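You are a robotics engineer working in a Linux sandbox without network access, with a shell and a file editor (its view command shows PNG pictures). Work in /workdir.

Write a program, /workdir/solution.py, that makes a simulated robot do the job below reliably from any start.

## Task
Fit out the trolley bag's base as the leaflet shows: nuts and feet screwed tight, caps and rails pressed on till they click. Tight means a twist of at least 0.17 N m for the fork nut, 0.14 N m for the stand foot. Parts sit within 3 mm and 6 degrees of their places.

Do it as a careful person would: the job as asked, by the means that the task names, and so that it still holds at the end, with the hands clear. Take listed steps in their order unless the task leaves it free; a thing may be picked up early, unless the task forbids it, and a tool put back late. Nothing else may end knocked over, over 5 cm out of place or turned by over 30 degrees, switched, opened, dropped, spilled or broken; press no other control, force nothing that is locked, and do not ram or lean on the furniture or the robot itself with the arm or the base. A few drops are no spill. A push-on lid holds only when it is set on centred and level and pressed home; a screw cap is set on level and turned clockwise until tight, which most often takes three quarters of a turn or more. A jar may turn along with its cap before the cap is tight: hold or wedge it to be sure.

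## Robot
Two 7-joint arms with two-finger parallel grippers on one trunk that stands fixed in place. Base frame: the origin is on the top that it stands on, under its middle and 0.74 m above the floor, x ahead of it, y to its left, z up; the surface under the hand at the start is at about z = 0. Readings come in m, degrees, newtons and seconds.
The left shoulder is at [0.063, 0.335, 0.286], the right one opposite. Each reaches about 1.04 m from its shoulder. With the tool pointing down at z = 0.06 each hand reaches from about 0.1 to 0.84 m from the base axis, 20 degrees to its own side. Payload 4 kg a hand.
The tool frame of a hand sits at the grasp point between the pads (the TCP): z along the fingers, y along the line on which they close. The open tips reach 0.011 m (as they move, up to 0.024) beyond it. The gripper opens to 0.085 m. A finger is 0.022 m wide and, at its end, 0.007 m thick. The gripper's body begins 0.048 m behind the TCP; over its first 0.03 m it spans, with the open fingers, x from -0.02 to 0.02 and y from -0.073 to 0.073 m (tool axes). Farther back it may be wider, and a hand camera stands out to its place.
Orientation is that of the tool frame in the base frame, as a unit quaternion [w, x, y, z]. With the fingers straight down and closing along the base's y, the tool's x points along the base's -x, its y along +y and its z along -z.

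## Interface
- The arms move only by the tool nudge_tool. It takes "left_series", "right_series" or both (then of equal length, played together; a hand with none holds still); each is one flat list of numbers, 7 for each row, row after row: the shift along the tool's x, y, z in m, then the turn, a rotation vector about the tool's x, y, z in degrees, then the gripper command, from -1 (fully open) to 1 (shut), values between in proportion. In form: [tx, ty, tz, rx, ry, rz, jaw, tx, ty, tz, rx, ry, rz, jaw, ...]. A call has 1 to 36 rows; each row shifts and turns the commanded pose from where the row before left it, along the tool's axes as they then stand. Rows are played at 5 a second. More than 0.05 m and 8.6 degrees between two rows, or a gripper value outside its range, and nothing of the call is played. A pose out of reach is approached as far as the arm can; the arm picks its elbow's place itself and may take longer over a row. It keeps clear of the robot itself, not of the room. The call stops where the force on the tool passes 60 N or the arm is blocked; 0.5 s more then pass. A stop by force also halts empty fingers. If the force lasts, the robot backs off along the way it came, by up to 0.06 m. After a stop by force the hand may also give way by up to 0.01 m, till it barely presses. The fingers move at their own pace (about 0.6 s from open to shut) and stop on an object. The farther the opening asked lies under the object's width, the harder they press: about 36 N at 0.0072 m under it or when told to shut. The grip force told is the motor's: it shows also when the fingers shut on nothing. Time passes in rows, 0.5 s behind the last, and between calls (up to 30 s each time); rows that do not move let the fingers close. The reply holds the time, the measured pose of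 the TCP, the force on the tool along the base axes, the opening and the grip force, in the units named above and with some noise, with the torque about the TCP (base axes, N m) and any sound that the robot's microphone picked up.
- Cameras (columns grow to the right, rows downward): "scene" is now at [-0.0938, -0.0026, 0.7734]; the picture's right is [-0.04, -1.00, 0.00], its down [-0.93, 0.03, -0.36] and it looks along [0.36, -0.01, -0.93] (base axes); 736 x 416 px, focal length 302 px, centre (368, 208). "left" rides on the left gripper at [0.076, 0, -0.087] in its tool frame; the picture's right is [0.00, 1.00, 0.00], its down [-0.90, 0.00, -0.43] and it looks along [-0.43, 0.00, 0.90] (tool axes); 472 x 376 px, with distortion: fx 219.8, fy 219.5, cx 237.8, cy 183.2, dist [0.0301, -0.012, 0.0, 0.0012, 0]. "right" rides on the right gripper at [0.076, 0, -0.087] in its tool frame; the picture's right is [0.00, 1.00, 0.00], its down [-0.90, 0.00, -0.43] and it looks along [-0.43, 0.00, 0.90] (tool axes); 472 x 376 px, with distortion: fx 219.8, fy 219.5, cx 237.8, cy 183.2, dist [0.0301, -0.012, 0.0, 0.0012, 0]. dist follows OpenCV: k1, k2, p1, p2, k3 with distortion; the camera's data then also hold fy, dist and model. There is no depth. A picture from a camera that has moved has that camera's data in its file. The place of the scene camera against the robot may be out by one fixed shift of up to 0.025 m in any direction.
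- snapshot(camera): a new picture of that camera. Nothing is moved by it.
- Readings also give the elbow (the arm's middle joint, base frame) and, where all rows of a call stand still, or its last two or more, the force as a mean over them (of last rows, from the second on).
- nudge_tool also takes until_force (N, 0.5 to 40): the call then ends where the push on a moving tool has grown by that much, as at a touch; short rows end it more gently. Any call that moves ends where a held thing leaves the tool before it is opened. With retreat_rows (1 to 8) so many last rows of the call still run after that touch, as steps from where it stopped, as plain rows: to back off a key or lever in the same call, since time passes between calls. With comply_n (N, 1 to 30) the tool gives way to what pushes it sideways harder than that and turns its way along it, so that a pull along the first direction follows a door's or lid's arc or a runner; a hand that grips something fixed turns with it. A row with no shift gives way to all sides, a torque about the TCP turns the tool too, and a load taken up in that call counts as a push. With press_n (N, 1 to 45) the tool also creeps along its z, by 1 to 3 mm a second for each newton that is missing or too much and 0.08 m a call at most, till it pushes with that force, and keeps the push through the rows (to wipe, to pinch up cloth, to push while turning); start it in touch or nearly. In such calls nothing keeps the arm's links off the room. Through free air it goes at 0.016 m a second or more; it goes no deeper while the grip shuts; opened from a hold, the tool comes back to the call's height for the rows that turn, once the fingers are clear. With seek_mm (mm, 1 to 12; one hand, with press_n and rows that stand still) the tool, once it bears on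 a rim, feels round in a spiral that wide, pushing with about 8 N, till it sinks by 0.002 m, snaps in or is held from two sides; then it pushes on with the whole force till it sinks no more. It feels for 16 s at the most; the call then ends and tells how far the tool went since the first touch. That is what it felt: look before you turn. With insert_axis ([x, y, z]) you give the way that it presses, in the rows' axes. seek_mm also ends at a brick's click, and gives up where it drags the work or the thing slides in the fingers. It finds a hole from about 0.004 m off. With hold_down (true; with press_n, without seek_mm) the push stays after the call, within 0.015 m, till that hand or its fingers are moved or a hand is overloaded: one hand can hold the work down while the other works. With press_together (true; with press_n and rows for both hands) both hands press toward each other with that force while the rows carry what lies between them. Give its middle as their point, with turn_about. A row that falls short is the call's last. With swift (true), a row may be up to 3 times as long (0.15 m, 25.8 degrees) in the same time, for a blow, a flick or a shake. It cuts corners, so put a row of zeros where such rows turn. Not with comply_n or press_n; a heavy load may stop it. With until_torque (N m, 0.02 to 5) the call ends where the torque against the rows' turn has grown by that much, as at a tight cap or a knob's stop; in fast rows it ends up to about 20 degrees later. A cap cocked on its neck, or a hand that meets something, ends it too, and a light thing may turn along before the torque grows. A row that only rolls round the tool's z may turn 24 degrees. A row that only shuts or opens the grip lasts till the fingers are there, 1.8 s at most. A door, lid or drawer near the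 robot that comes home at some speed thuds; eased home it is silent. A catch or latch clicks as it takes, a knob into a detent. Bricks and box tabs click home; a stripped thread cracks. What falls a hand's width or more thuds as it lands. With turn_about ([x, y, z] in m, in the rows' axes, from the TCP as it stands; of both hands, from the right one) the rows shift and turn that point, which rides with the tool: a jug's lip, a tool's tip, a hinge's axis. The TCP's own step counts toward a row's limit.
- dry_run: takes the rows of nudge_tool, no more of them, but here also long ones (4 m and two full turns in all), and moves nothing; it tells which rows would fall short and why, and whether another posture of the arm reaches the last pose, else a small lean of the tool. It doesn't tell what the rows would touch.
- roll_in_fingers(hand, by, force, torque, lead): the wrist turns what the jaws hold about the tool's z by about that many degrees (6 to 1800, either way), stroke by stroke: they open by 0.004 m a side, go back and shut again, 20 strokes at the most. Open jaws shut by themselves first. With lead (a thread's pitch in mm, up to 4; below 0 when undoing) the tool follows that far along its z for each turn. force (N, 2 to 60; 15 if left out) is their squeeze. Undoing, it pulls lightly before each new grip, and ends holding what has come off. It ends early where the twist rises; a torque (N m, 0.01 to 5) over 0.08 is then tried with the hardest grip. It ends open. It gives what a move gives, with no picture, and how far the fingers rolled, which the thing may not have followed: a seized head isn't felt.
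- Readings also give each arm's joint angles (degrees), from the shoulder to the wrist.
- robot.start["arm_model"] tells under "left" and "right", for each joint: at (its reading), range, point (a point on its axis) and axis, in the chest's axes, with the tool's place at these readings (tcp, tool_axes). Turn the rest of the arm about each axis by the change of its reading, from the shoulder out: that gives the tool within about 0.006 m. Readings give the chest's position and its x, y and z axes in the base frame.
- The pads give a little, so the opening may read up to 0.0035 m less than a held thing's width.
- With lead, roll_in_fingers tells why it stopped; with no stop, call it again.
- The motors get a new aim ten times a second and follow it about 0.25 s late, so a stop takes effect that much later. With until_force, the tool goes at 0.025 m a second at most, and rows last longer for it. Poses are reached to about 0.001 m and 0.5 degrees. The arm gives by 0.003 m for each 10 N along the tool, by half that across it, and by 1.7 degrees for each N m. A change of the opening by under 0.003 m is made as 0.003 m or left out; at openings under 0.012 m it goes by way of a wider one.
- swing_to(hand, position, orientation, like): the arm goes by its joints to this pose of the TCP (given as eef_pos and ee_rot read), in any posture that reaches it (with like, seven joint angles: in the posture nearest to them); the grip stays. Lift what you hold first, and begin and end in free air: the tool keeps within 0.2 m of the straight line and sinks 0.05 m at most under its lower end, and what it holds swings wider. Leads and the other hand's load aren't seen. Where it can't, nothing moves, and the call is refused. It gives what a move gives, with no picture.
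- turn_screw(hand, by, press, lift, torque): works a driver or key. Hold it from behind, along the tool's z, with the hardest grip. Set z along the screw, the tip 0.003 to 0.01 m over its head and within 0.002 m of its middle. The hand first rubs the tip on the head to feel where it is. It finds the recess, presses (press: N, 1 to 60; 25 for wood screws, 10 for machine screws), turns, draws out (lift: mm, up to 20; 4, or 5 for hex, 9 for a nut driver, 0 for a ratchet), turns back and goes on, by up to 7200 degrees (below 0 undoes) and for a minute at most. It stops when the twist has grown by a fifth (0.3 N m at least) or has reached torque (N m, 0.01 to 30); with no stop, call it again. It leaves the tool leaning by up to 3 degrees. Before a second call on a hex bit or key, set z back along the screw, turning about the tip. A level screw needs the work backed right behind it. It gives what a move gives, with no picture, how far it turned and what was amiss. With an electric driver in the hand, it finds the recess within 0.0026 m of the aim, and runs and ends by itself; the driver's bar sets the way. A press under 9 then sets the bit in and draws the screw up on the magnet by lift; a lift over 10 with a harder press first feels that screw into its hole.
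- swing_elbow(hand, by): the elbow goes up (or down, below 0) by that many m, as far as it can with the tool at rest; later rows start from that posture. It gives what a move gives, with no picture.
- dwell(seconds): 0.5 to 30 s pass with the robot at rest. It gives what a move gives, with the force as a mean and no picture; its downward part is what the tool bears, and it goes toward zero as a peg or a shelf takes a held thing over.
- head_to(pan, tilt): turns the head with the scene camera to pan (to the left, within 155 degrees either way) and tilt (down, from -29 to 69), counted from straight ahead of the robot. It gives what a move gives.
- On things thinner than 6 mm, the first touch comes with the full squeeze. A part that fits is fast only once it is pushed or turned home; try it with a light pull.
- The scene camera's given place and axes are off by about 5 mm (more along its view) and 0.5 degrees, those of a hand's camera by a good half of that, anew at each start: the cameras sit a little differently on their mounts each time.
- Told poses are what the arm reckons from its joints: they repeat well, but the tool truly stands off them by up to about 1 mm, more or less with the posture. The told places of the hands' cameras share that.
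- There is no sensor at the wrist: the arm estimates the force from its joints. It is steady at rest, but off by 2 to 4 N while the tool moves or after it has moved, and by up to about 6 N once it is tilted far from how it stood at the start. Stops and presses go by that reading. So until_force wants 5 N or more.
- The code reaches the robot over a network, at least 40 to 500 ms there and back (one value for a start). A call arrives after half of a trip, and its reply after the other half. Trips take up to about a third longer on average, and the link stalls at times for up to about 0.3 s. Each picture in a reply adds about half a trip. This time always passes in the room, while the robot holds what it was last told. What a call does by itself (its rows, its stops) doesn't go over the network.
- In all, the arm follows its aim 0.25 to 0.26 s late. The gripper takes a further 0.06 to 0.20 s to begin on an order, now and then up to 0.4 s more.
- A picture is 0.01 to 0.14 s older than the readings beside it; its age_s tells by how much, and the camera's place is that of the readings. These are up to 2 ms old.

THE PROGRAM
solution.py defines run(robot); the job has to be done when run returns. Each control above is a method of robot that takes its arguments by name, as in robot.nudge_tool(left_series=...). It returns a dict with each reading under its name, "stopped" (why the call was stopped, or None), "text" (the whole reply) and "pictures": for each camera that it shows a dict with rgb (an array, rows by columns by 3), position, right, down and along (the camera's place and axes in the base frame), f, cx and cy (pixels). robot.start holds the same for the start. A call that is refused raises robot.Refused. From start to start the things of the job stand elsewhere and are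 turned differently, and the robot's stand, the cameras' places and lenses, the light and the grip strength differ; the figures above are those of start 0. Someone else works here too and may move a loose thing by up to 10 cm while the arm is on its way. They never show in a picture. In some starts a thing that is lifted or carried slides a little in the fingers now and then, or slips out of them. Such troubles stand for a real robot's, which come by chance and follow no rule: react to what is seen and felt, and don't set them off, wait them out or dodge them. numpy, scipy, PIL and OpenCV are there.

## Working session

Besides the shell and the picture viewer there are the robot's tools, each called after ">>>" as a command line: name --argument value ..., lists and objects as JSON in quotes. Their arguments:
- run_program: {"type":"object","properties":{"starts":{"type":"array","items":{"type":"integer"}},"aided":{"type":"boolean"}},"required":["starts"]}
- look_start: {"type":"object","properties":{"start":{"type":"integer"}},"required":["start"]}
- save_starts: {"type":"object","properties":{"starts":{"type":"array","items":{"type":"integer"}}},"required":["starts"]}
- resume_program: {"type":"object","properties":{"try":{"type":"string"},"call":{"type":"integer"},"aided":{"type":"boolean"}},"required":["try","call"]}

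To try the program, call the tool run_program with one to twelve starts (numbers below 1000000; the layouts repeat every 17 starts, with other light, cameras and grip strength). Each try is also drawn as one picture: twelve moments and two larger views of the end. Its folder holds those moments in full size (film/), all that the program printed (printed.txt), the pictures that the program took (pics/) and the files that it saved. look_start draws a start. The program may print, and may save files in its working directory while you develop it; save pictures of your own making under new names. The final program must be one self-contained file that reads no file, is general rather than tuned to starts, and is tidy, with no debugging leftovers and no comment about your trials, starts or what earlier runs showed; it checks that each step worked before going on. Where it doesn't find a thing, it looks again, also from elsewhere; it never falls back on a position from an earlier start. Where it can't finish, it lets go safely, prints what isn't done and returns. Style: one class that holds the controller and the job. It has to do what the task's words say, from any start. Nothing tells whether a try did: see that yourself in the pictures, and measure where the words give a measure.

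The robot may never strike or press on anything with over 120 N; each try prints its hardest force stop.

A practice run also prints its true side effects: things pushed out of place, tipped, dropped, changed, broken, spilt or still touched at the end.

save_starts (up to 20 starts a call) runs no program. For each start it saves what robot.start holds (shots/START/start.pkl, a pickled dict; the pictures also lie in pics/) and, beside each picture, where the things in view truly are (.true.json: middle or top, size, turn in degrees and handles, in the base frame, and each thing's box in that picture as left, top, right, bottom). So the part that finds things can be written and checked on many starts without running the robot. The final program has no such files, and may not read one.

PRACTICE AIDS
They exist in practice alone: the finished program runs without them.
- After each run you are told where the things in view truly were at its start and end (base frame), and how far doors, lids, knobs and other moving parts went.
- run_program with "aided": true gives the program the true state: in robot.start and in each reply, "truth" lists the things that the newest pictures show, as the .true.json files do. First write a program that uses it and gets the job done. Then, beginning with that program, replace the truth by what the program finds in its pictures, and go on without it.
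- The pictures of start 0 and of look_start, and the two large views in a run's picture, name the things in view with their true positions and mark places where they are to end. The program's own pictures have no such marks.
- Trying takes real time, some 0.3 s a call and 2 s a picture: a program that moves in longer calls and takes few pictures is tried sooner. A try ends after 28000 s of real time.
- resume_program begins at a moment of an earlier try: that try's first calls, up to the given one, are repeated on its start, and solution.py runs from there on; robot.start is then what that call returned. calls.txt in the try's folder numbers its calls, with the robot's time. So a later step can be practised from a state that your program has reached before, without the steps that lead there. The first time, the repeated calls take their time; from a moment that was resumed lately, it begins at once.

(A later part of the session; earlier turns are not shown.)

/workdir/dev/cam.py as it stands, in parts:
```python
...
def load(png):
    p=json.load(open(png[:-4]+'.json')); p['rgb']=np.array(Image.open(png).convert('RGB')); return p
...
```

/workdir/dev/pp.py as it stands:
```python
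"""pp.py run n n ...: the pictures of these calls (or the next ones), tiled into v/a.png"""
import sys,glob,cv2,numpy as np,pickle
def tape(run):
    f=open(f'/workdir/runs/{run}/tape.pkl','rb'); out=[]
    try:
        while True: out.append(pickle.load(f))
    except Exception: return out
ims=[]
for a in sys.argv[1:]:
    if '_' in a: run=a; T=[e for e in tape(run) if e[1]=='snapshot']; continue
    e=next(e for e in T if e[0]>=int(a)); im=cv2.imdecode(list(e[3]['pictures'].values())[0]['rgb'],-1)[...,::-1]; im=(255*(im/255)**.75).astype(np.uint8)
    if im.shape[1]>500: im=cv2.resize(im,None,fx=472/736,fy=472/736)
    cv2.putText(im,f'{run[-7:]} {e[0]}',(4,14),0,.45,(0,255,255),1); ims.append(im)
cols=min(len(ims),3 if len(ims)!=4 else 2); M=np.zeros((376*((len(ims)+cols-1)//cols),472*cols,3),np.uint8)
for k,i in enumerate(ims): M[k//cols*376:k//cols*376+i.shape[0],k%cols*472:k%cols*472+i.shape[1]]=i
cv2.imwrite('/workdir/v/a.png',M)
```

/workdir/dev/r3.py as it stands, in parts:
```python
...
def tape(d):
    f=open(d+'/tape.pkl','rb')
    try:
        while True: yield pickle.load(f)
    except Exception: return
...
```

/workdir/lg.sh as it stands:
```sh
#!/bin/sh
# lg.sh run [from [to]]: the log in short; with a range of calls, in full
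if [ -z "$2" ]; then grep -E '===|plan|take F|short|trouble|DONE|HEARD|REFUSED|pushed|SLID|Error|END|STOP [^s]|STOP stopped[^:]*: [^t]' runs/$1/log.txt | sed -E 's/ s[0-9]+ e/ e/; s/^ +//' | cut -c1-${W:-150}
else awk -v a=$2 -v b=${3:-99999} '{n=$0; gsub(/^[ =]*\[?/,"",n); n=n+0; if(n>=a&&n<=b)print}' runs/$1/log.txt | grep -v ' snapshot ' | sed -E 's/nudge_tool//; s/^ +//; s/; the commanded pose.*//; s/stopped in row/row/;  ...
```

View /workdir/runs/022_start42/film.png

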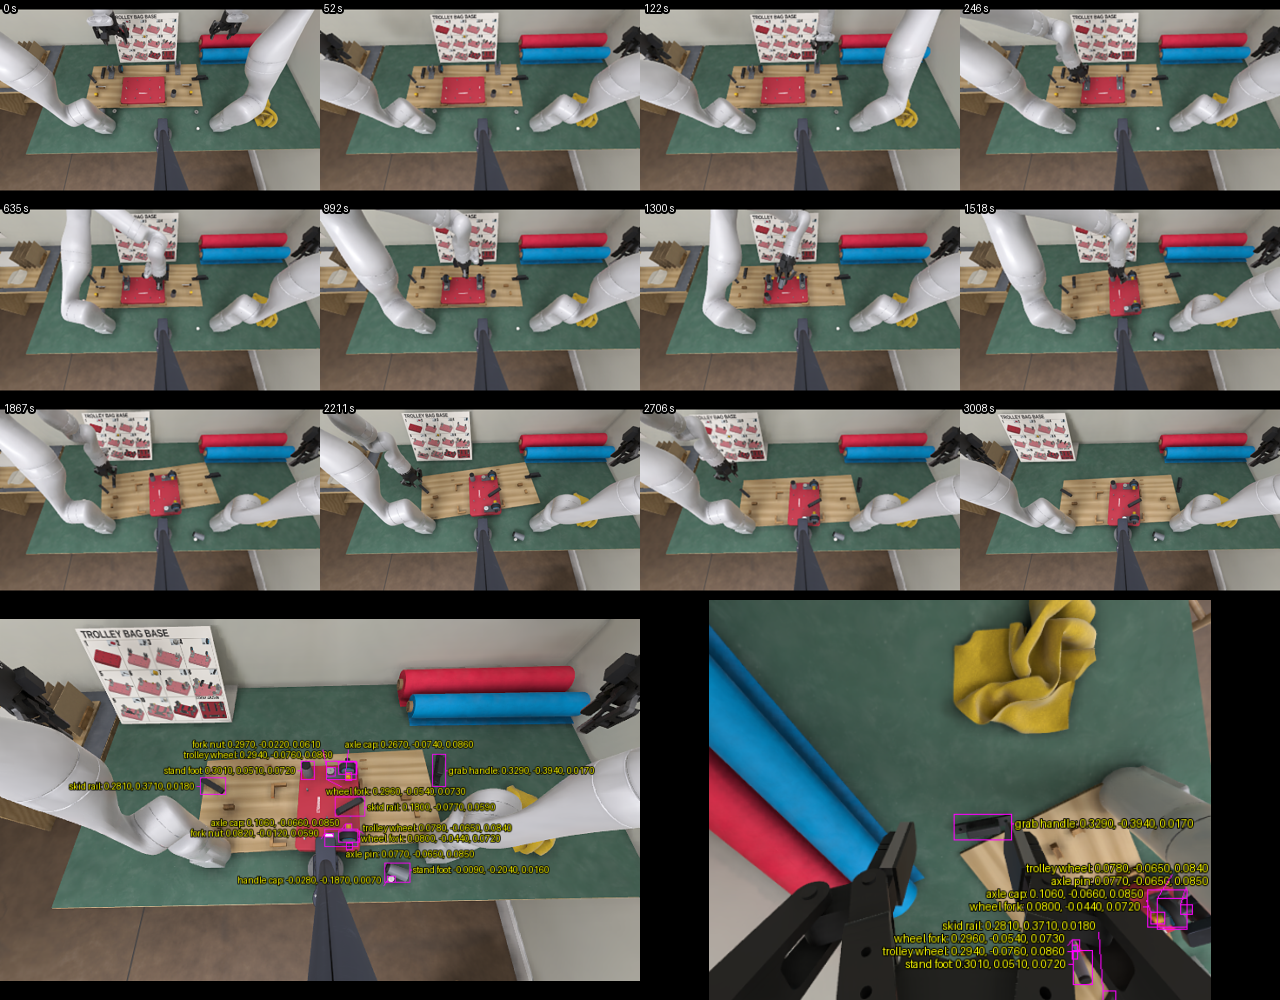

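```bash
cd /workdir; W=200 ./lg.sh 022_start42 378 414 | grep -v 'standoff\|held share'; python3 dev/pp.py 022_start42 398 400 404 408
```

```text
378 t1294   l[145.8 330.9 154.4] l42 y-103 w33.3 F[-1 -1 -1] H[18.2  0.5  2.5]t158
[378] take True
379 t1297 swing_to  l[284.7 110.4 153.6] l42 y-120 w33.3 F[ 0 -1  0] dq44 off1 H[13.2 -0.   3.3]t138
[380]   held [0. 0. 0.] [0. 0. 0.] true-est [  6.6  -3.7 -11.3] yaw-101.0 tilt139
381 t1300   l[284.8 110.8 153.8] l42 y-120 w33.3 F[ 0 -1  0] H[13.4  0.4  3.4]t139
382 t1302   l[285.6 111.1  93.3] l43 y-120 w33.3 F[0 0 9] H[12.4  0.2  3.7]t137
383 t1304  {'until_force': 6} l[284.3 111.2  64.8] l42 y-120 w33.3 F[-1  0  2] H[ 0.9  0.3 -2.7]t93 STOP row 6: touch
384 t1305   l[284.3 111.2  64.7] l42 y-120 w47.6 F[-1  0  1]
385 t1307   l[316.8  93.4 105.4] l42 y-120 w47.6 F[-1  0  0]
=== [385] t1307 cpu94 stand foot R try 4
[386]   + skid rail[344 -16  45]z1.00 s241 e0.67 g3.0 true-est [ 94.7 415.5 -27.5] yaw-89.0 tilt0
[386]   + stand foot[223 209  68]z1.00 s279 e0.88 g2.8 true-est [ 1.9 -0.2  0. ] yaw150.0 tilt0
[386]   + skid rail[326 199  46]z1.00 s171 e0.60 g2.9 true-est [112.8 199.5 -27.5] yaw-89.0 tilt0
[386]   + handle cap[ 324 -191   17]z-0.00 s85 e0.70 g3.0 true-est [-291.1  -18.   -10. ] yaw109.0 tilt0
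387 t1312   l[316.7  92.9 147.4] l42 y-120 w47.6 F[0 0 1]
388 t1313   l[316.6  92.9 147.1] l42 y-120 w85.3 F[ 0 -1  1]
389 t1316 swing_to  l[275.1  90.2 218.5] l0 y-90 w85.3 F[-1  1  0] dq41 off0
[390]   - stand foot[270 119  53]z-0.05 s362 e0.84 ginf
[390]   - skid rail[344 -16  45]z1.00 s241 e0.67 g3.0
[390]   - stand foot[223 209  68]z1.00 s279 e0.88 g2.8
[390]   - skid rail[326 199  46]z1.00 s171 e0.60 g2.9
[390]   - handle cap[ 324 -191   17]z-0.00 s85 e0.70 g3.0
[390]   + stand foot[270 119  52]z-0.05 s1707 e0.80 g1.2 true-est [-0.3 -0.4  0.8] yaw-118.0 tilt93
[390]   + stand foot[224 210  68]z1.00 s732 e0.86 g1.4 true-est [ 0.8 -1.2  0.3] yaw150.0 tilt0
[390]   + stand foot[317 203  52]z-0.05 s642 e0.57 g1.3 true-est [-92.1   6.4  15.7] yaw150.0 tilt0
[390]   + handle cap[ 326 -185   16]z1.00 s240 e0.51 g1.8 true-est [-293.4  -23.9   -8.7] yaw109.0 tilt0
[390]   + handle cap[ 276 -204   17]z0.00 s139 e0.49 g1.9 true-est [-243.1   -4.9  -10.1] yaw109.0 tilt0
[390]   + handle cap[318 377  17]z0.00 s182 e0.78 g1.8 true-est [-285.  -586.4  -10.1] yaw109.0 tilt0
[390]   + skid rail[356 233  43]z0.94 s144 e0.57 g1.4 true-est [ 83.1 166.  -25.2] yaw-89.0 tilt0
[390] plan right stand foot[224 210  68]z1.00 s732 e0.86 g1.4 cost3.4 lean0 w31 open47 rest None
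391 t1322   r[ 270.2 -580.   329.5] l0 y150 w50.0 F[ 1  0 -2]
392 t1328 swing_to  l[270.4 580.4 330.1] l0 y30 w85.3 F[ 0 -1  0] dq89 off9
393 t1334 swing_to  r[274.5 209.9 150.6] l0 y0 w50.0 F[ 2 -1 -2] dq106 off2
[394]   - stand foot[317 203  52]z-0.05 s642 e0.57 g1.3
[394]   + stand foot[220 223  52]z-0.05 s346 e0.44 g0.9 true-est [  4.5 -13.6  15.6] yaw150.0 tilt0
395 t1339   r[224.6 209.3 150.2] l0 y-0 w50.0 F[ 2  1 -2]
[396]   + stand foot[308 215  56]z-0.16 s944 e0.45 g1.0 true-est [-82.9  -6.5  11.5] yaw150.0 tilt0
[396] again right stand foot[224 210  68]z1.00 s732 e0.86 g1.4 cost2.8 lean0 w31 open47 rest None
397 t1346   r[224.7 209.5 150.4] l0 y-0 w47.3 F[ 2  0 -2]
398 t1349  {'until_force': 6} r[224.1 210.5  95.5] l0 y-0 w47.3 F[ 0  1 -1]
399 t1351   r[224.2 210.8  95.9] l0 y0 w30.9 F[1 0 2]
400 t1352   r[223.6 209.9 183.9] l1 y0 w30.9 F[ 0  1 -8] H[0.9 0.7 0.2]t20
[400] take True
401 t1355 swing_to  r[174.5  56.6 200.9] l4 y-29 w34.3 F[-7 28 16] dq36 off2 H[ 8.1 -1.1 -1.2]t27
402 t1356   r[176.9  41.4 219.3] l2 y-29 w36.0 F[ 0  4 -6] H[10.  -2.7 -1.2]t32
403 t1358   r[178.9  39.2 272.4] l1 y-30 w36.0 F[ 0  1 -8] H[ 8.9 -3.4  0.9]t29
404 t1360 swing_to  r[179.1  36.6 233.9] l1 y-30 w30.3 F[-1  0 -5] dq5 off2 H[13.8 -0.2  3.1]t31
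405 t1361   r[179.5  38.2 183.5] l1 y-30 w30.3 F[ 3  0 -6] H[11.9  0.4  3.8]t20
[406]   held [0. 0. 0.] [0. 0. 0.] true-est [ 6.4  9.1 -3.8] yaw157.0 tilt20
[406]   pan share 0.0866 324.9687
[407] trouble the pan isn't where it was
408 t1365 swing_to  r[348.4  53.1 183.6] l1 y-51 w30.3 F[-1  0 -4] dq18 off1 H[11.3  0.9  3.9]t15
[409]   held [0. 0. 0.] [0. 0. 0.] true-est [ 9.5  6.3 -3.9] yaw136.0 tilt15
410 t1368   r[348.   52.7 184. ] l0 y-51 w30.3 F[ 0  0 -5] H[11.   0.8  4.3]t15
411 t1370   r[350.4  55.6 103. ] l1 y-51 w30.3 F[ 0  0 14] H[6.8 1.2 4.4]t5
412 t1371  {'until_force': 6} r[350.1  55.  104.4] l1 y-51 w30.3 F[1 1 0] H[7.4 0.9 4.9]t5 STOP row 2: touch
413 t1374   r[349.7  55.  104.5] l1 y-51 w43.2 F[ 1  0 -2]
414 t1375   r[348.7  52.9 158.3] l0 y-51 w43.2 F[ 0  0 -2]
=== [414] t1375 cpu109 stand foot R try 5
[414] plan right stand foot[351  55  40]z1.00 s0 e1.00 ginf cost0.7 lean0 w31 open47 rest [-0. -0. -1.]
```

View /workdir/v/a.png

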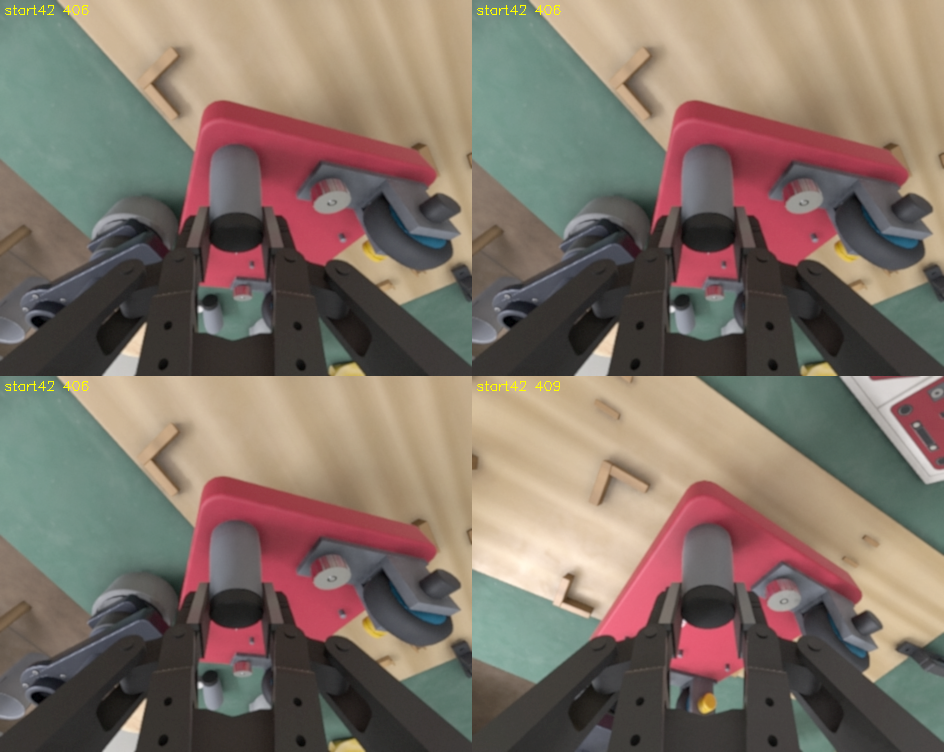

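```bash
cd /workdir; W=200 ./lg.sh 022_start42 346 379 | grep -v 'standoff\|held share'; python3 - <<'E'
import pickle,numpy as np
f=open('/workdir/runs/022_start42/tape.pkl','rb')
try:
    while True:
        n,nm,k,r=pickle.load(f)
        if 345<n<392 and not isinstance(r,str) and 'truth' in r:
            t=[(x['name'][:10],x['centre'],x['tilt']) for x in r['truth'] if x['name'] in('wheel fork','stand foot') and x['centre'][1]>.1]
            if t!=globals().get('old'): print(n,t)
            old=t
except EOFError: pass
E
```

```text
346 t1098  {'until_force': 6} r[222.  228.7  92.5] l1 y-135 w31.6 F[ 1  1 -1] H[ 0.2 -0.5  1.1]t0 STOP row 6: touch
[346] short 0.0047
347 t1161 roll_in_fingers {'by': 1080, 'force': 15, 'torque': 0.2, 'lead': 1.0} r[222.3 228.9  91.3] l1 y155 w47.3 F[ 1  0 -3] // fingers rolled: 790.0
348 t1228 roll_in_fingers {'by': 1080, 'force': 15, 'torque': 0.2, 'lead': 1.0} r[221.1 228.9  91.9] l2 y-70 w47.3 F[ 2  1 -1] STOP the twist at the wrist rose to the torque asked for // fingers rolle
349 t1229   r[221.1 228.9  91.9] l2 y-70 w47.3 F[ 2  1 -1]
350 t1231   r[219.9 231.4 146.9] l2 y-70 w47.3 F[ 2  0 -1]
[351]   pan share 0.8474 428.8166
[351]   pan [288.5 120.4  37.2] [0.02 0.01 0.17]
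[351] confirm 0.0005 True
[351] DONE stand foot L true-est [ 0.9 -0.2  0. ] yaw149.0 tilt0
=== [351] t1231 cpu84 stand foot R try 1
[351] plan None
[351] trouble no stand foot can be taken
=== [351] t1231 cpu85 stand foot R try 2
[352]   + handle cap[  32 -211    7]z1.00 s172 e0.84 g2.8 true-est [1.3 1.9 0.1] yaw109.0 tilt0
353 t1241 swing_to  r[ 270.2 -580.2  329.6] l0 y150 w47.3 F[ 2  0 -2] dq114 off11
354 t1245 swing_to  l[ 97.5 432.4 175.2] l35 y0 w85.3 F[-2  0  0] dq64 off1
[355]   + stand foot[133 370  15]z-0.05 s848 e0.85 g1.3 true-est [-0.6  2.9  1.4] yaw-90.0 tilt93
[355] plan None
[355] SHOVE stand foot[133 370  15]z-0.05 s848 e0.85 g1.3 [-0. -1.  0.] 40.1175
356 t1250   l[ 97.6 432.6 175.2] l35 y0 w6.5 F[-2  0  0]
357 t1254 swing_to  l[173.2 463.6 148.6] l30 y-90 w6.5 F[-2 -1  1] dq58 off1
359 t1256   l[172.4 413.  148.5] l30 y-90 w6.5 F[-1 -1  0]
360 t1258   l[172.9 413.7  75.9] l30 y-90 w6.5 F[-1 -1  1]
361 t1261  {'until_force': 6} l[145.6 413.2  28.9] l30 y-90 w6.5 F[-1  0  1]
362 t1264  {'until_force': 6} l[146.  365.4  28.9] l30 y-90 w6.5 F[-1  0  0]
363 t1265   l[146.2 370.   28.9] l30 y-90 w6.5 F[-1 -1  0]
364 t1266   l[146.2 369.9  28.9] l30 y-90 w6.5 F[-1 -1  1]
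365 t1268   l[173.3 370.2  76.9] l30 y-90 w6.5 F[-1  0  0]
366 t1270   l[172.9 371.  149.1] l30 y-90 w6.5 F[-2 -1  0]
367 t1272   l[172.9 370.4 148.8] l30 y-90 w85.3 F[-2 -1  1]
[368]   + stand foot[128 335  16]z-0.05 s975 e0.56 g1.0 true-est [ 0.8 -1.2  0.5] yaw-100.0 tilt93
=== [368] t1272 cpu89 stand foot R try 3
[368] plan left stand foot[128 335  16]z-0.05 s975 e0.56 g1.0 cost15.4 lean42 w32 open44 rest [1.   0.   0.05]
369 t1277   l[172.8 370.4 148.8] l30 y-90 w44.5 F[-2 -1  1]
370 t1278 swing_to  l[193.6 371.4 148.2] l42 y-103 w44.5 F[-1  0  0] dq14 off0
372 t1281   l[182.1 322.3 149.3] l42 y-103 w44.5 F[ 0 -1  0]
373 t1282   l[182.2 322.9  70.2] l42 y-103 w44.5 F[-1  0  0]
[374] again left stand foot[128 335  16]z-0.05 s975 e0.56 g1.0 cost16.9 lean42 w32 open44 rest [1.   0.   0.05]
375 t1286   l[182.4 322.8  69.9] l42 y-103 w44.5 F[-1  0  0]
376 t1290  {'until_force': 6} l[146.1 331.7  28.5] l42 y-103 w44.5 F[-1  0  1]
377 t1292   l[146.3 331.6  28.6] l42 y-103 w33.3 F[-1  0  1]
378 t1294   l[145.8 330.9 154.4] l42 y-103 w33.3 F[-1 -1 -1] H[18.2  0.5  2.5]t158
[378] take True
379 t1297 swing_to  l[284.7 110.4 153.6] l42 y-120 w33.3 F[ 0 -1  0] dq44 off1 H[13.2 -0.   3.3]t138
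346 [('wheel fork', [0.328, 0.228, 0.061], 0), ('stand foot', [0.132, 0.373, 0.016], 93), ('stand foot', [0.223, 0.228, 0.072], 0)]
347 [('wheel fork', [0.327, 0.228, 0.061], 0), ('stand foot', [0.132, 0.373, 0.016], 93), ('stand foot', [0.223, 0.228, 0.07], 0)]
348 [('wheel fork', [0.328, 0.228, 0.061], 0), ('stand foot', [0.132, 0.373, 0.016], 93), ('stand foot', [0.223, 0.228, 0.068], 0)]
362 [('wheel fork', [0.328, 0.228, 0.061], 0), ('stand foot', [0.129, 0.334, 0.016], 93), ('stand foot', [0.223, 0.228, 0.068], 0)]
377 [('wheel fork', [0.328, 0.228, 0.061], 0), ('stand foot', [0.129, 0.335, 0.016], 93), ('stand foot', [0.223, 0.228, 0.068], 0)]
378 [('wheel fork', [0.328, 0.228, 0.061], 0), ('stand foot', [0.139, 0.332, 0.127], 158), ('stand foot', [0.223, 0.228, 0.068], 0)]
379 [('wheel fork', [0.329, 0.211, 0.061], 0), ('stand foot', [0.275, 0.116, 0.129], 138), ('stand foot', [0.225, 0.209, 0.068], 0)]
380 [('wheel fork', [0.329, 0.211, 0.061], 0), ('stand foot', [0.275, 0.116, 0.129], 139), ('stand foot', [0.225, 0.209, 0.068], 0)]
382 [('wheel fork', [0.329, 0.211, 0.061], 0), ('stand foot', [0.275, 0.117, 0.069], 137), ('stand foot', [0.225, 0.209, 0.068], 0)]
383 [('wheel fork', [0.329, 0.211, 0.061], 0), ('stand foot', [0.27, 0.119, 0.053], 93), ('stand foot', [0.225, 0.209, 0.068], 0)]
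```

```bash
cd /workdir && ls && wc -l src/* && cat src/a_*.py src/g_*.py
```

```text
bad.py
bench.sh
data
dev
ed.py
lay.py
lg.sh
mk.sh
mont.py
ms.py
pics
runs
shots
solution.py
src
src_020
src_021
src_022
start0
tab.py
tb.py
ts.py
v
   113 src/a_head.py
   108 src/b_shape.py
   146 src/c_vision.py
    79 src/d_arm.py
   122 src/e_kit.py
   338 src/f_find.py
   285 src/g_job.py
   305 src/h_see.py
   164 src/i_plan.py
   359 src/j_fit.py
     3 src/z_run.py
  2022 total
"""Fits out the trolley bag's base as its leaflet shows.

Lengths are in metres. A pose is a 4x4 matrix; a part's own z is its upright or its axis.
"""
import contextlib
import functools
import itertools
import math
import re

import cv2
import numpy as np
from scipy.linalg import block_diag
from scipy.spatial import ConvexHull
from scipy.spatial.transform import Rotation

MM = 0.001
X, Y, Z = np.eye(3)
HANDS = ("left", "right")
SIDES = {"left": 1, "right": -1}


class Bag:
    """A bundle of named values, equal only to itself."""

    def __init__(self, **values):
        self.__dict__.update(values)


# ---------------------------------------------------------------- poses

def unit(v):
    v = np.asarray(v, float)
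    return v / (np.linalg.norm(v, axis=-1, keepdims=True) + 1e-15)


def rotation(vector):
    return cv2.Rodrigues(np.asarray(vector, float))[0]


def rotation_vector(matrix):
    return Rotation.from_matrix(matrix[:3, :3]).as_rotvec()


def pose_of(position=(0, 0, 0), axes=None):
    pose = np.eye(4)
    pose[:3, 3] = position
    if axes is not None:
        pose[:3, :3] = axes
    return pose


def shift(x=0.0, y=0.0, z=0.0):
    return pose_of((x, y, z))


def turn(axis, degrees):
    return pose_of(axes=rotation(unit(axis) * math.radians(degrees)))


def inverse(pose):
    return pose_of(-pose[:3, :3].T @ pose[:3, 3], pose[:3, :3].T)


def carry(pose, points):
    return np.asarray(points, float) @ pose[:3, :3].T + pose[:3, 3]


def moved(pose, vector):
    return pose_of(pose[:3, 3] + vector, pose[:3, :3])


def twisted(pose, twist):
    """The pose shifted by twist[:3] and turned about its origin by twist[3:], in outer axes."""
    return pose_of(pose[:3, 3] + twist[:3], rotation(twist[3:]) @ pose[:3, :3])


def angle_between(a, b):
    return math.degrees(math.acos(np.clip(unit(a) @ unit(b), -1, 1)))


def apart(a, b):
    """Distance and angle in degrees between two poses."""
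    cosine = (np.trace(a[:3, :3].T @ b[:3, :3]) - 1) / 2
    return np.linalg.norm(a[:3, 3] - b[:3, 3]), math.degrees(math.acos(np.clip(cosine, -1, 1)))


def alike(a, b):
    distance, angle = apart(a, b)
    return distance < 0.025 and angle < 25


def heading(vector):
    return math.degrees(math.atan2(vector[1], vector[0]))


def aligning(a, b):
    """The least turn that takes direction a to direction b."""
    axis = np.cross(a, b)
    if np.linalg.norm(axis) < 1e-9:
        axis = np.cross(a, X if abs(unit(a)[0]) < 0.9 else Y)
    return turn(axis, angle_between(a, b))


def pointing_down(yaw=0.0, pitch=0.0):
    return turn(Z, yaw) @ turn(Y, 180 + pitch)


def lean_of(tools):
    """The angle in degrees between the fingers and straight down."""
    return np.degrees(np.arccos(np.clip(-tools[..., 2, 2], -1, 1)))


# ---------------------------------------------------------------- the controller and the job

OPEN = 0.085
TRAVEL_HEIGHT = 0.125
APPROACH = 0.055
MAX_LEAN = 58
ROOMY = 0.024
SHOVE = 0.04
TOUCH = 6
TIGHT = {NUT: 0.25, FOOT: 0.2}
CAMERA = pose_of((0.0763, 0, -0.0866), np.array([[0, 1, 0], [-0.9028, 0, -0.4301], [-0.4301, 0, 0.9028]]).T)
MAST = [(np.array(a), np.array(b), radius) for a, b, radius in (
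    ((0, 0, 0), (0, 0, 0.05), 0.055), ((0.045, 0, 0.125), (-0.08, 0, 0.1), 0.047), ((0, 0, 0.13), (-0.17, 0, 0.7), 0.04))]
SPIRAL = np.array([(math.sin(2.4 * k), math.cos(2.4 * k)) for k in range(12)]) * np.arange(12)[:, None] ** 0.5 * MM
STRIDES = {PIN: (1.1, 0.6), AXLE_CAP: (0.3, 0.3)}
CELLS = np.mgrid[-0.33:0.24:0.02, -0.61:0.62:0.02, 0:1].T[0]


class Stuck(Exception):
    """A step that didn't work."""


class Fitter:
    def __init__(self, robot):
        self.robot = robot
        self.state = dict(robot.start)
        self.arms = {hand: make_arm(robot.start["arm_model"][hand], robot.start["chest position"]) for hand in HANDS}
        self.jaws = dict.fromkeys(HANDS, OPEN)
        self.aims = {hand: self.tool(hand) for hand in HANDS}
        self.parked = set()
        self.resting = {hand: self.links(hand, self.ranked_postures(hand, self.park_pose(hand))[0][1]) for hand in HANDS}
        self.mounts = {camera: np.eye(4) for camera in (*HANDS, "scene")}
        self.offsets = {hand: (self.tool(hand) @ CAMERA)[:3, 3] - robot.start["pictures"][hand]["position"] for hand in HANDS}
        self.pan = None
        self.slots = make_slots()
        self.parts = []
        self.unseen = np.ones(CELLS.shape[:2])
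        self.held = None
        self.clicks = 0
        self.failures = []

    # ------------------------------------------------------------ talking to the robot

    def call(self, control, **arguments):
        try:
            reply = getattr(self.robot, control)(**arguments)
        except self.robot.Refused as refusal:
            raise Stuck(str(refusal)) from None
        self.state.update(reply)
        self.clicks += bool(re.search(r"heard:.*(snap|click)", reply["text"]))
        if self.held and self.width(self.held.hand) < max(0.002, self.held.width - 0.008):
            self.lose()
        return reply

    def lose(self):
        held, self.held = self.held, None
        self.aims[held.hand] = self.tool(held.hand)
        self.suspect(self.tool(held.hand)[:3, 3])
        raise Stuck(f"the {held.kind.name} slipped out of the fingers")

    def tool(self, hand):
        return pose_of(self.state[hand + "_eef_pos"], Rotation.from_quat(np.roll(self.state[hand + "_ee_rot"], -1)).as_matrix())

    def joints(self, hand):
        return np.array(self.state[hand + "_joint angles"])

    def width(self, hand):
        return self.state[hand + "_gripper_width"]

    def note_aim(self, hand, pose):
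        """Notes where the arm is told to be. It lands a little off each time, so one reading only nudges that."""
        tool = self.tool(hand)
        distance, angle = apart(pose, tool)
        self.aims[hand] = twisted(pose, 0.15 * twist_between(pose, tool)) if distance < 3 * MM and angle < 2 else tool

    def play(self, hand, rows, **options):
        """Plays rows of a shift, a turn and an opening."""
        self.parked.discard(hand)
        for first in range(0, len(rows), 36):
            batch = np.array(rows[first:first + 36], float)
            self.jaws[hand] = batch[-1, 6]
            batch[:, 6] = np.clip(1 - 2 * batch[:, 6] / OPEN, -1, 1)
            reply = self.call("nudge_tool", **{hand + "_series": batch.ravel().tolist()}, **options)
            if reply["stopped"]:
                break
        return reply

    def slide(self, hand, goal, step=0.025, opening=None, **options):
        """Moves in a straight line; returns why it stopped short, if it did."""
        start = self.aims[hand]
        change = inverse(start) @ goal
        spin = rotation_vector(change)
        count = max(1, math.ceil(max(np.linalg.norm(change[:3, 3]) / step, np.degrees(np.linalg.norm(spin)) / 8)))
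        opening = self.jaws[hand] if opening is None else opening
        stopped = self.play(hand, [[*rotation(-spin * k / count) @ change[:3, 3] / count, *np.degrees(spin) / count, opening]
                                   for k in range(count)], **options)["stopped"]
        way = twist_between(start, goal)
        got = twist_between(start, self.tool(hand))[:3] @ way[:3] / (way[:3] @ way[:3] + 1e-12)
        self.note_aim(hand, twisted(start, way * got) if stopped else goal)
        return stopped

    def feel(self, hand, goal, step=0.005):
        """Moves in a straight line till something is touched; returns how far short of the goal it ends."""
        way = unit(goal[:3, 3] - self.aims[hand][:3, 3])
        self.slide(hand, goal, step, until_force=TOUCH)
        return (goal[:3, 3] - self.tool(hand)[:3, 3]) @ way

    def press(self, hand, force):
        self.play(hand, [[0] * 7] * 5, press_n=force)
        self.aims[hand] = self.aims[hand] @ shift(z=(inverse(self.aims[hand]) @ self.tool(hand))[2, 3])

    def grip(self, hand, opening):
        return self.play(hand, [[0] * 6 + [opening]])

    # ------------------------------------------------------------ what is in the way

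    def things(self, but=None):
        """The shapes and poses of the loose and the mounted parts."""
        return ([(part.kind.shape, part.pose) for part in self.parts if part is not but]
                + [(slot.kind.shape, self.pan @ slot.pose) for slot in self.slots if slot.filled and slot is not but])

    def obstacles(self, but=None):
        bench = () if self.pan is None else (TABLE, PAN, STUDS, BOARD, HOLDERS)
        return [(shape, self.pan) for shape in bench] + self.things(but)

    def links(self, hand, joints):
        """The arm as capsules from its foot to its finger tips."""
        tool, (shoulder, elbow, wrist) = forward(self.arms[hand], joints)
        return [(shoulder * (1, 1, 0), shoulder, 0.055), (shoulder, elbow, 0.062), (elbow, wrist, 0.05),
                (wrist, carry(tool, -0.15 * Z), 0.045), (carry(tool, (0.015, 0, -0.13)), carry(tool, -0.04 * Z), 0.085)]

    def has_room(self, points, obstacles, gap):
        """Whether the points keep that far from all the obstacles."""
        points = points[points[:, 2] < TRAVEL_HEIGHT + gap]
        if not len(points):
            return True
        low, high = points.min(0), points.max(0)
        for shape, pose in obstacles:
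            middle = carry(pose, shape.middle)
            if np.linalg.norm(middle - middle.clip(low, high)) < shape.radius + gap and gap_to(shape, pose, points, gap) < gap:
                return False
        return True

    def hand_has_room(self, tool, opening, obstacles, gap, back=0.0):
        """Whether the hand keeps that gap at the pose, and on its way there from farther back."""
        model, way = hand_model(round(opening / MM)), np.arange(0, back + MM, APPROACH / 3)[:, None, None] * Z
        return all(self.has_room(carry(tool, (points - way).reshape(-1, 3)), obstacles, gap + spare)
                   for points, spare in ((model.fingers, 0), (model.body, 0.003)))

    def arm_gap(self, hand, joints, other_links, body):
        """How much nearer the arm and these points of its hand might come to the robot itself or the furniture."""
        def furniture(points, least):
            return 1 if self.pan is None else gap_to(BACKDROP, self.pan, points, least + ROOMY) - least

        own = self.links(hand, joints)
        gaps = [along_segment(a, b, body).min() - radius for a, b, radius in MAST + other_links + own[:2]]
        gaps.append(furniture(body, 0.004))
        for index, (start, end, thickness) in enumerate(own[1:4]):
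            spine, others = np.linspace(start, end, 8), MAST + other_links + own[:1] * (index == 2)
            gaps += [spine[:, 2].min() - thickness - (0.05 if index == 2 else 0.11), furniture(spine, 0.06)]
            gaps += [along_segment(a, b, spine).min() - radius - thickness for a, b, radius in others]
        return min(gaps)

    def ranked_postures(self, hand, tool, start=None):
        """(cost, joints) of the postures that reach the pose, easiest first; the way from `start` counts too."""
        arm, swivels = self.arms[hand], np.arange(-60.0, 61, 15)
        joints = postures(arm, tool, swivels)[0]
        spare = np.minimum(joints - arm.limits[:, 0], arm.limits[:, 1] - joints)
        rolls = np.abs(joints[:, [2, 4]])
        cost = (np.resize(np.abs(swivels), len(joints)) / 15 + (rolls / 60 + np.maximum(0, rolls - 110) / 4).sum(1)
                + (np.maximum(0, (20, 20, 20, 8, 20, 15, 20) - spare) / 4).sum(1) + 5 * (joints[:, 5] < 10))
        if start is not None:
            cost += np.abs(joints - start).max(1, initial=0) / 40
        return [(cost[k], joints[k]) for k in np.argsort(cost) if spare[k].min() > 1.5]

    def posture(self, hand, tool, opening, start=None, within=360):
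        """The easiest posture for the pose that keeps clear, or None."""
        model = hand_model(round(opening / MM))
        body = carry(tool, np.vstack([model.body, model.fingers[::8]]))
        for cost, joints in self.ranked_postures(hand, tool, start)[:3]:
            if start is None or np.abs(joints - start).max() < within:
                gap = self.arm_gap(hand, joints, self.resting[other_hand(hand)], body)
                if gap > 0:
                    return Bag(cost=cost, joints=joints, cramped=12 * max(0, 1 - gap / ROOMY) ** 2)
        return None

    def outline(self, hand):
        """Points on the hand and what it holds, in the tool frame."""
        model = hand_model(round(self.width(hand) / MM))
        load = [carry(self.held.in_hand, self.held.kind.skin)] if self.held and self.held.hand == hand else []
        return np.vstack([model.body, model.fingers[::4], *load])

    # ------------------------------------------------------------ getting about

    def raised(self, hand, tool, height=TRAVEL_HEIGHT):
        return moved(tool, Z * max(0, height - carry(tool, self.outline(hand))[:, 2].min()))

    def swing_is_clear(self, hand, start, end):
        """Whether the arm can turn its joints from start to end, where it may be as cramped as it is at either."""
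        points, other = self.outline(hand), other_hand(hand)
        other_links, obstacles = self.links(other, self.joints(other)), self.obstacles()

        def cloud(joints):
            return carry(forward(self.arms[hand], joints)[0], points)

        least = min(0.008, *(self.arm_gap(hand, joints, other_links, cloud(joints)) - 0.004 for joints in (start, end)))
        for joints in np.linspace(start, end, 2 + int(np.abs(end - start).max() / 5))[1:]:
            body = cloud(joints)
            if (body[:, 2].min() < 0.09 or not self.has_room(body, obstacles, 0.015)
                    or self.arm_gap(hand, joints, other_links, body) < least):
                return False
        return True

    def swings(self, hand, start, goal, like=None):
        """Yields the postures at the pose to which the way is clear, of those like the given one."""
        for _, joints in self.ranked_postures(hand, goal, start if like is None else like)[:5]:
            if (like is None or np.abs(joints - like).max() < 100) and self.swing_is_clear(hand, start, joints):
                yield joints

    def swing(self, hand, goal, like=None):
        """Swings to the pose if there is a clear way; returns whether it got there."""
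        for joints in self.swings(hand, self.joints(hand), goal, like):
            self.parked.discard(hand)
            held = self.held
            try:
                self.call("swing_to", hand=hand, position=goal[:3, 3].tolist(), like=joints.tolist(),
                          orientation=np.roll(Rotation.from_matrix(goal[:3, :3]).as_quat(), 1).tolist())
            except Stuck:
                if held is not self.held:
                    raise
                continue
            self.note_aim(hand, goal)
            return self.is_at(hand, goal)
        return False

    def is_at(self, hand, pose, within=0.004):
        return apart(self.tool(hand), pose)[0] < within

    def lift(self, hand, height=TRAVEL_HEIGHT):
        """Raises the hand, drawing it in if the arm is at full stretch, or back along the fingers if it is cramped."""
        for _ in range(2):
            above = self.raised(hand, self.aims[hand], height)
            inward = unit((self.arms[hand].shoulder - above[:3, 3]) * (1, 1, 0))
            lifted = next((pose for pose in (moved(above, inward * way) for way in (0, 0.02, 0.05))
                           if self.ranked_postures(hand, pose)), None)
            if lifted is None or self.is_at(hand, above):
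                return
            self.slide(hand, lifted)
            if not self.is_at(hand, lifted, 0.015):
                self.slide(hand, self.aims[hand] @ shift(z=-APPROACH))

    def travel(self, hand, goal, like=None, make_way=True):
        """Lifts the hand clear, takes it over and lets it down to the pose."""
        if make_way:
            self.park(other_hand(hand))
        for height in TRAVEL_HEIGHT + np.array([0, 0.05, 0.12]):
            self.lift(hand, height)
            if self.swing(hand, self.raised(hand, goal, height), like):
                break
        else:
            self.detour(hand, goal, like)
        if not self.is_at(hand, goal):
            self.slide(hand, goal)

    def detour(self, hand, goal, like):
        """Swings to above the pose by way of a stop in the open."""
        ends = [self.raised(hand, goal, TRAVEL_HEIGHT + more) for more in (0, 0.05)]
        stops = [shift(x, SIDES[hand] * y, 0.3) @ pointing_down(yaw)
                 for x, y in ((0.42, 0.3), (0.35, 0.05), (0.4, -0.2)) for yaw in (180, 90, -90)]
        for stop in stops:
            onward = [(joints, end) for joints in itertools.islice(self.swings(hand, self.joints(hand), stop), 2)
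                      for end in ends if next(self.swings(hand, joints, end, like), None) is not None]
            if onward and self.swing(hand, stop, onward[0][0]) and self.swing(hand, onward[0][1], like):
                return
        raise Stuck(f"the {hand} hand finds no clear way")

    def park_pose(self, hand):
        return shift(0.27, SIDES[hand] * 0.58, 0.33) @ pointing_down(SIDES[hand] * -60)

    def park(self, hand):
        if hand not in self.parked:
            self.travel(hand, self.park_pose(hand), make_way=False)
            self.parked.add(hand)
            self.resting[hand] = self.links(hand, self.joints(hand))
```

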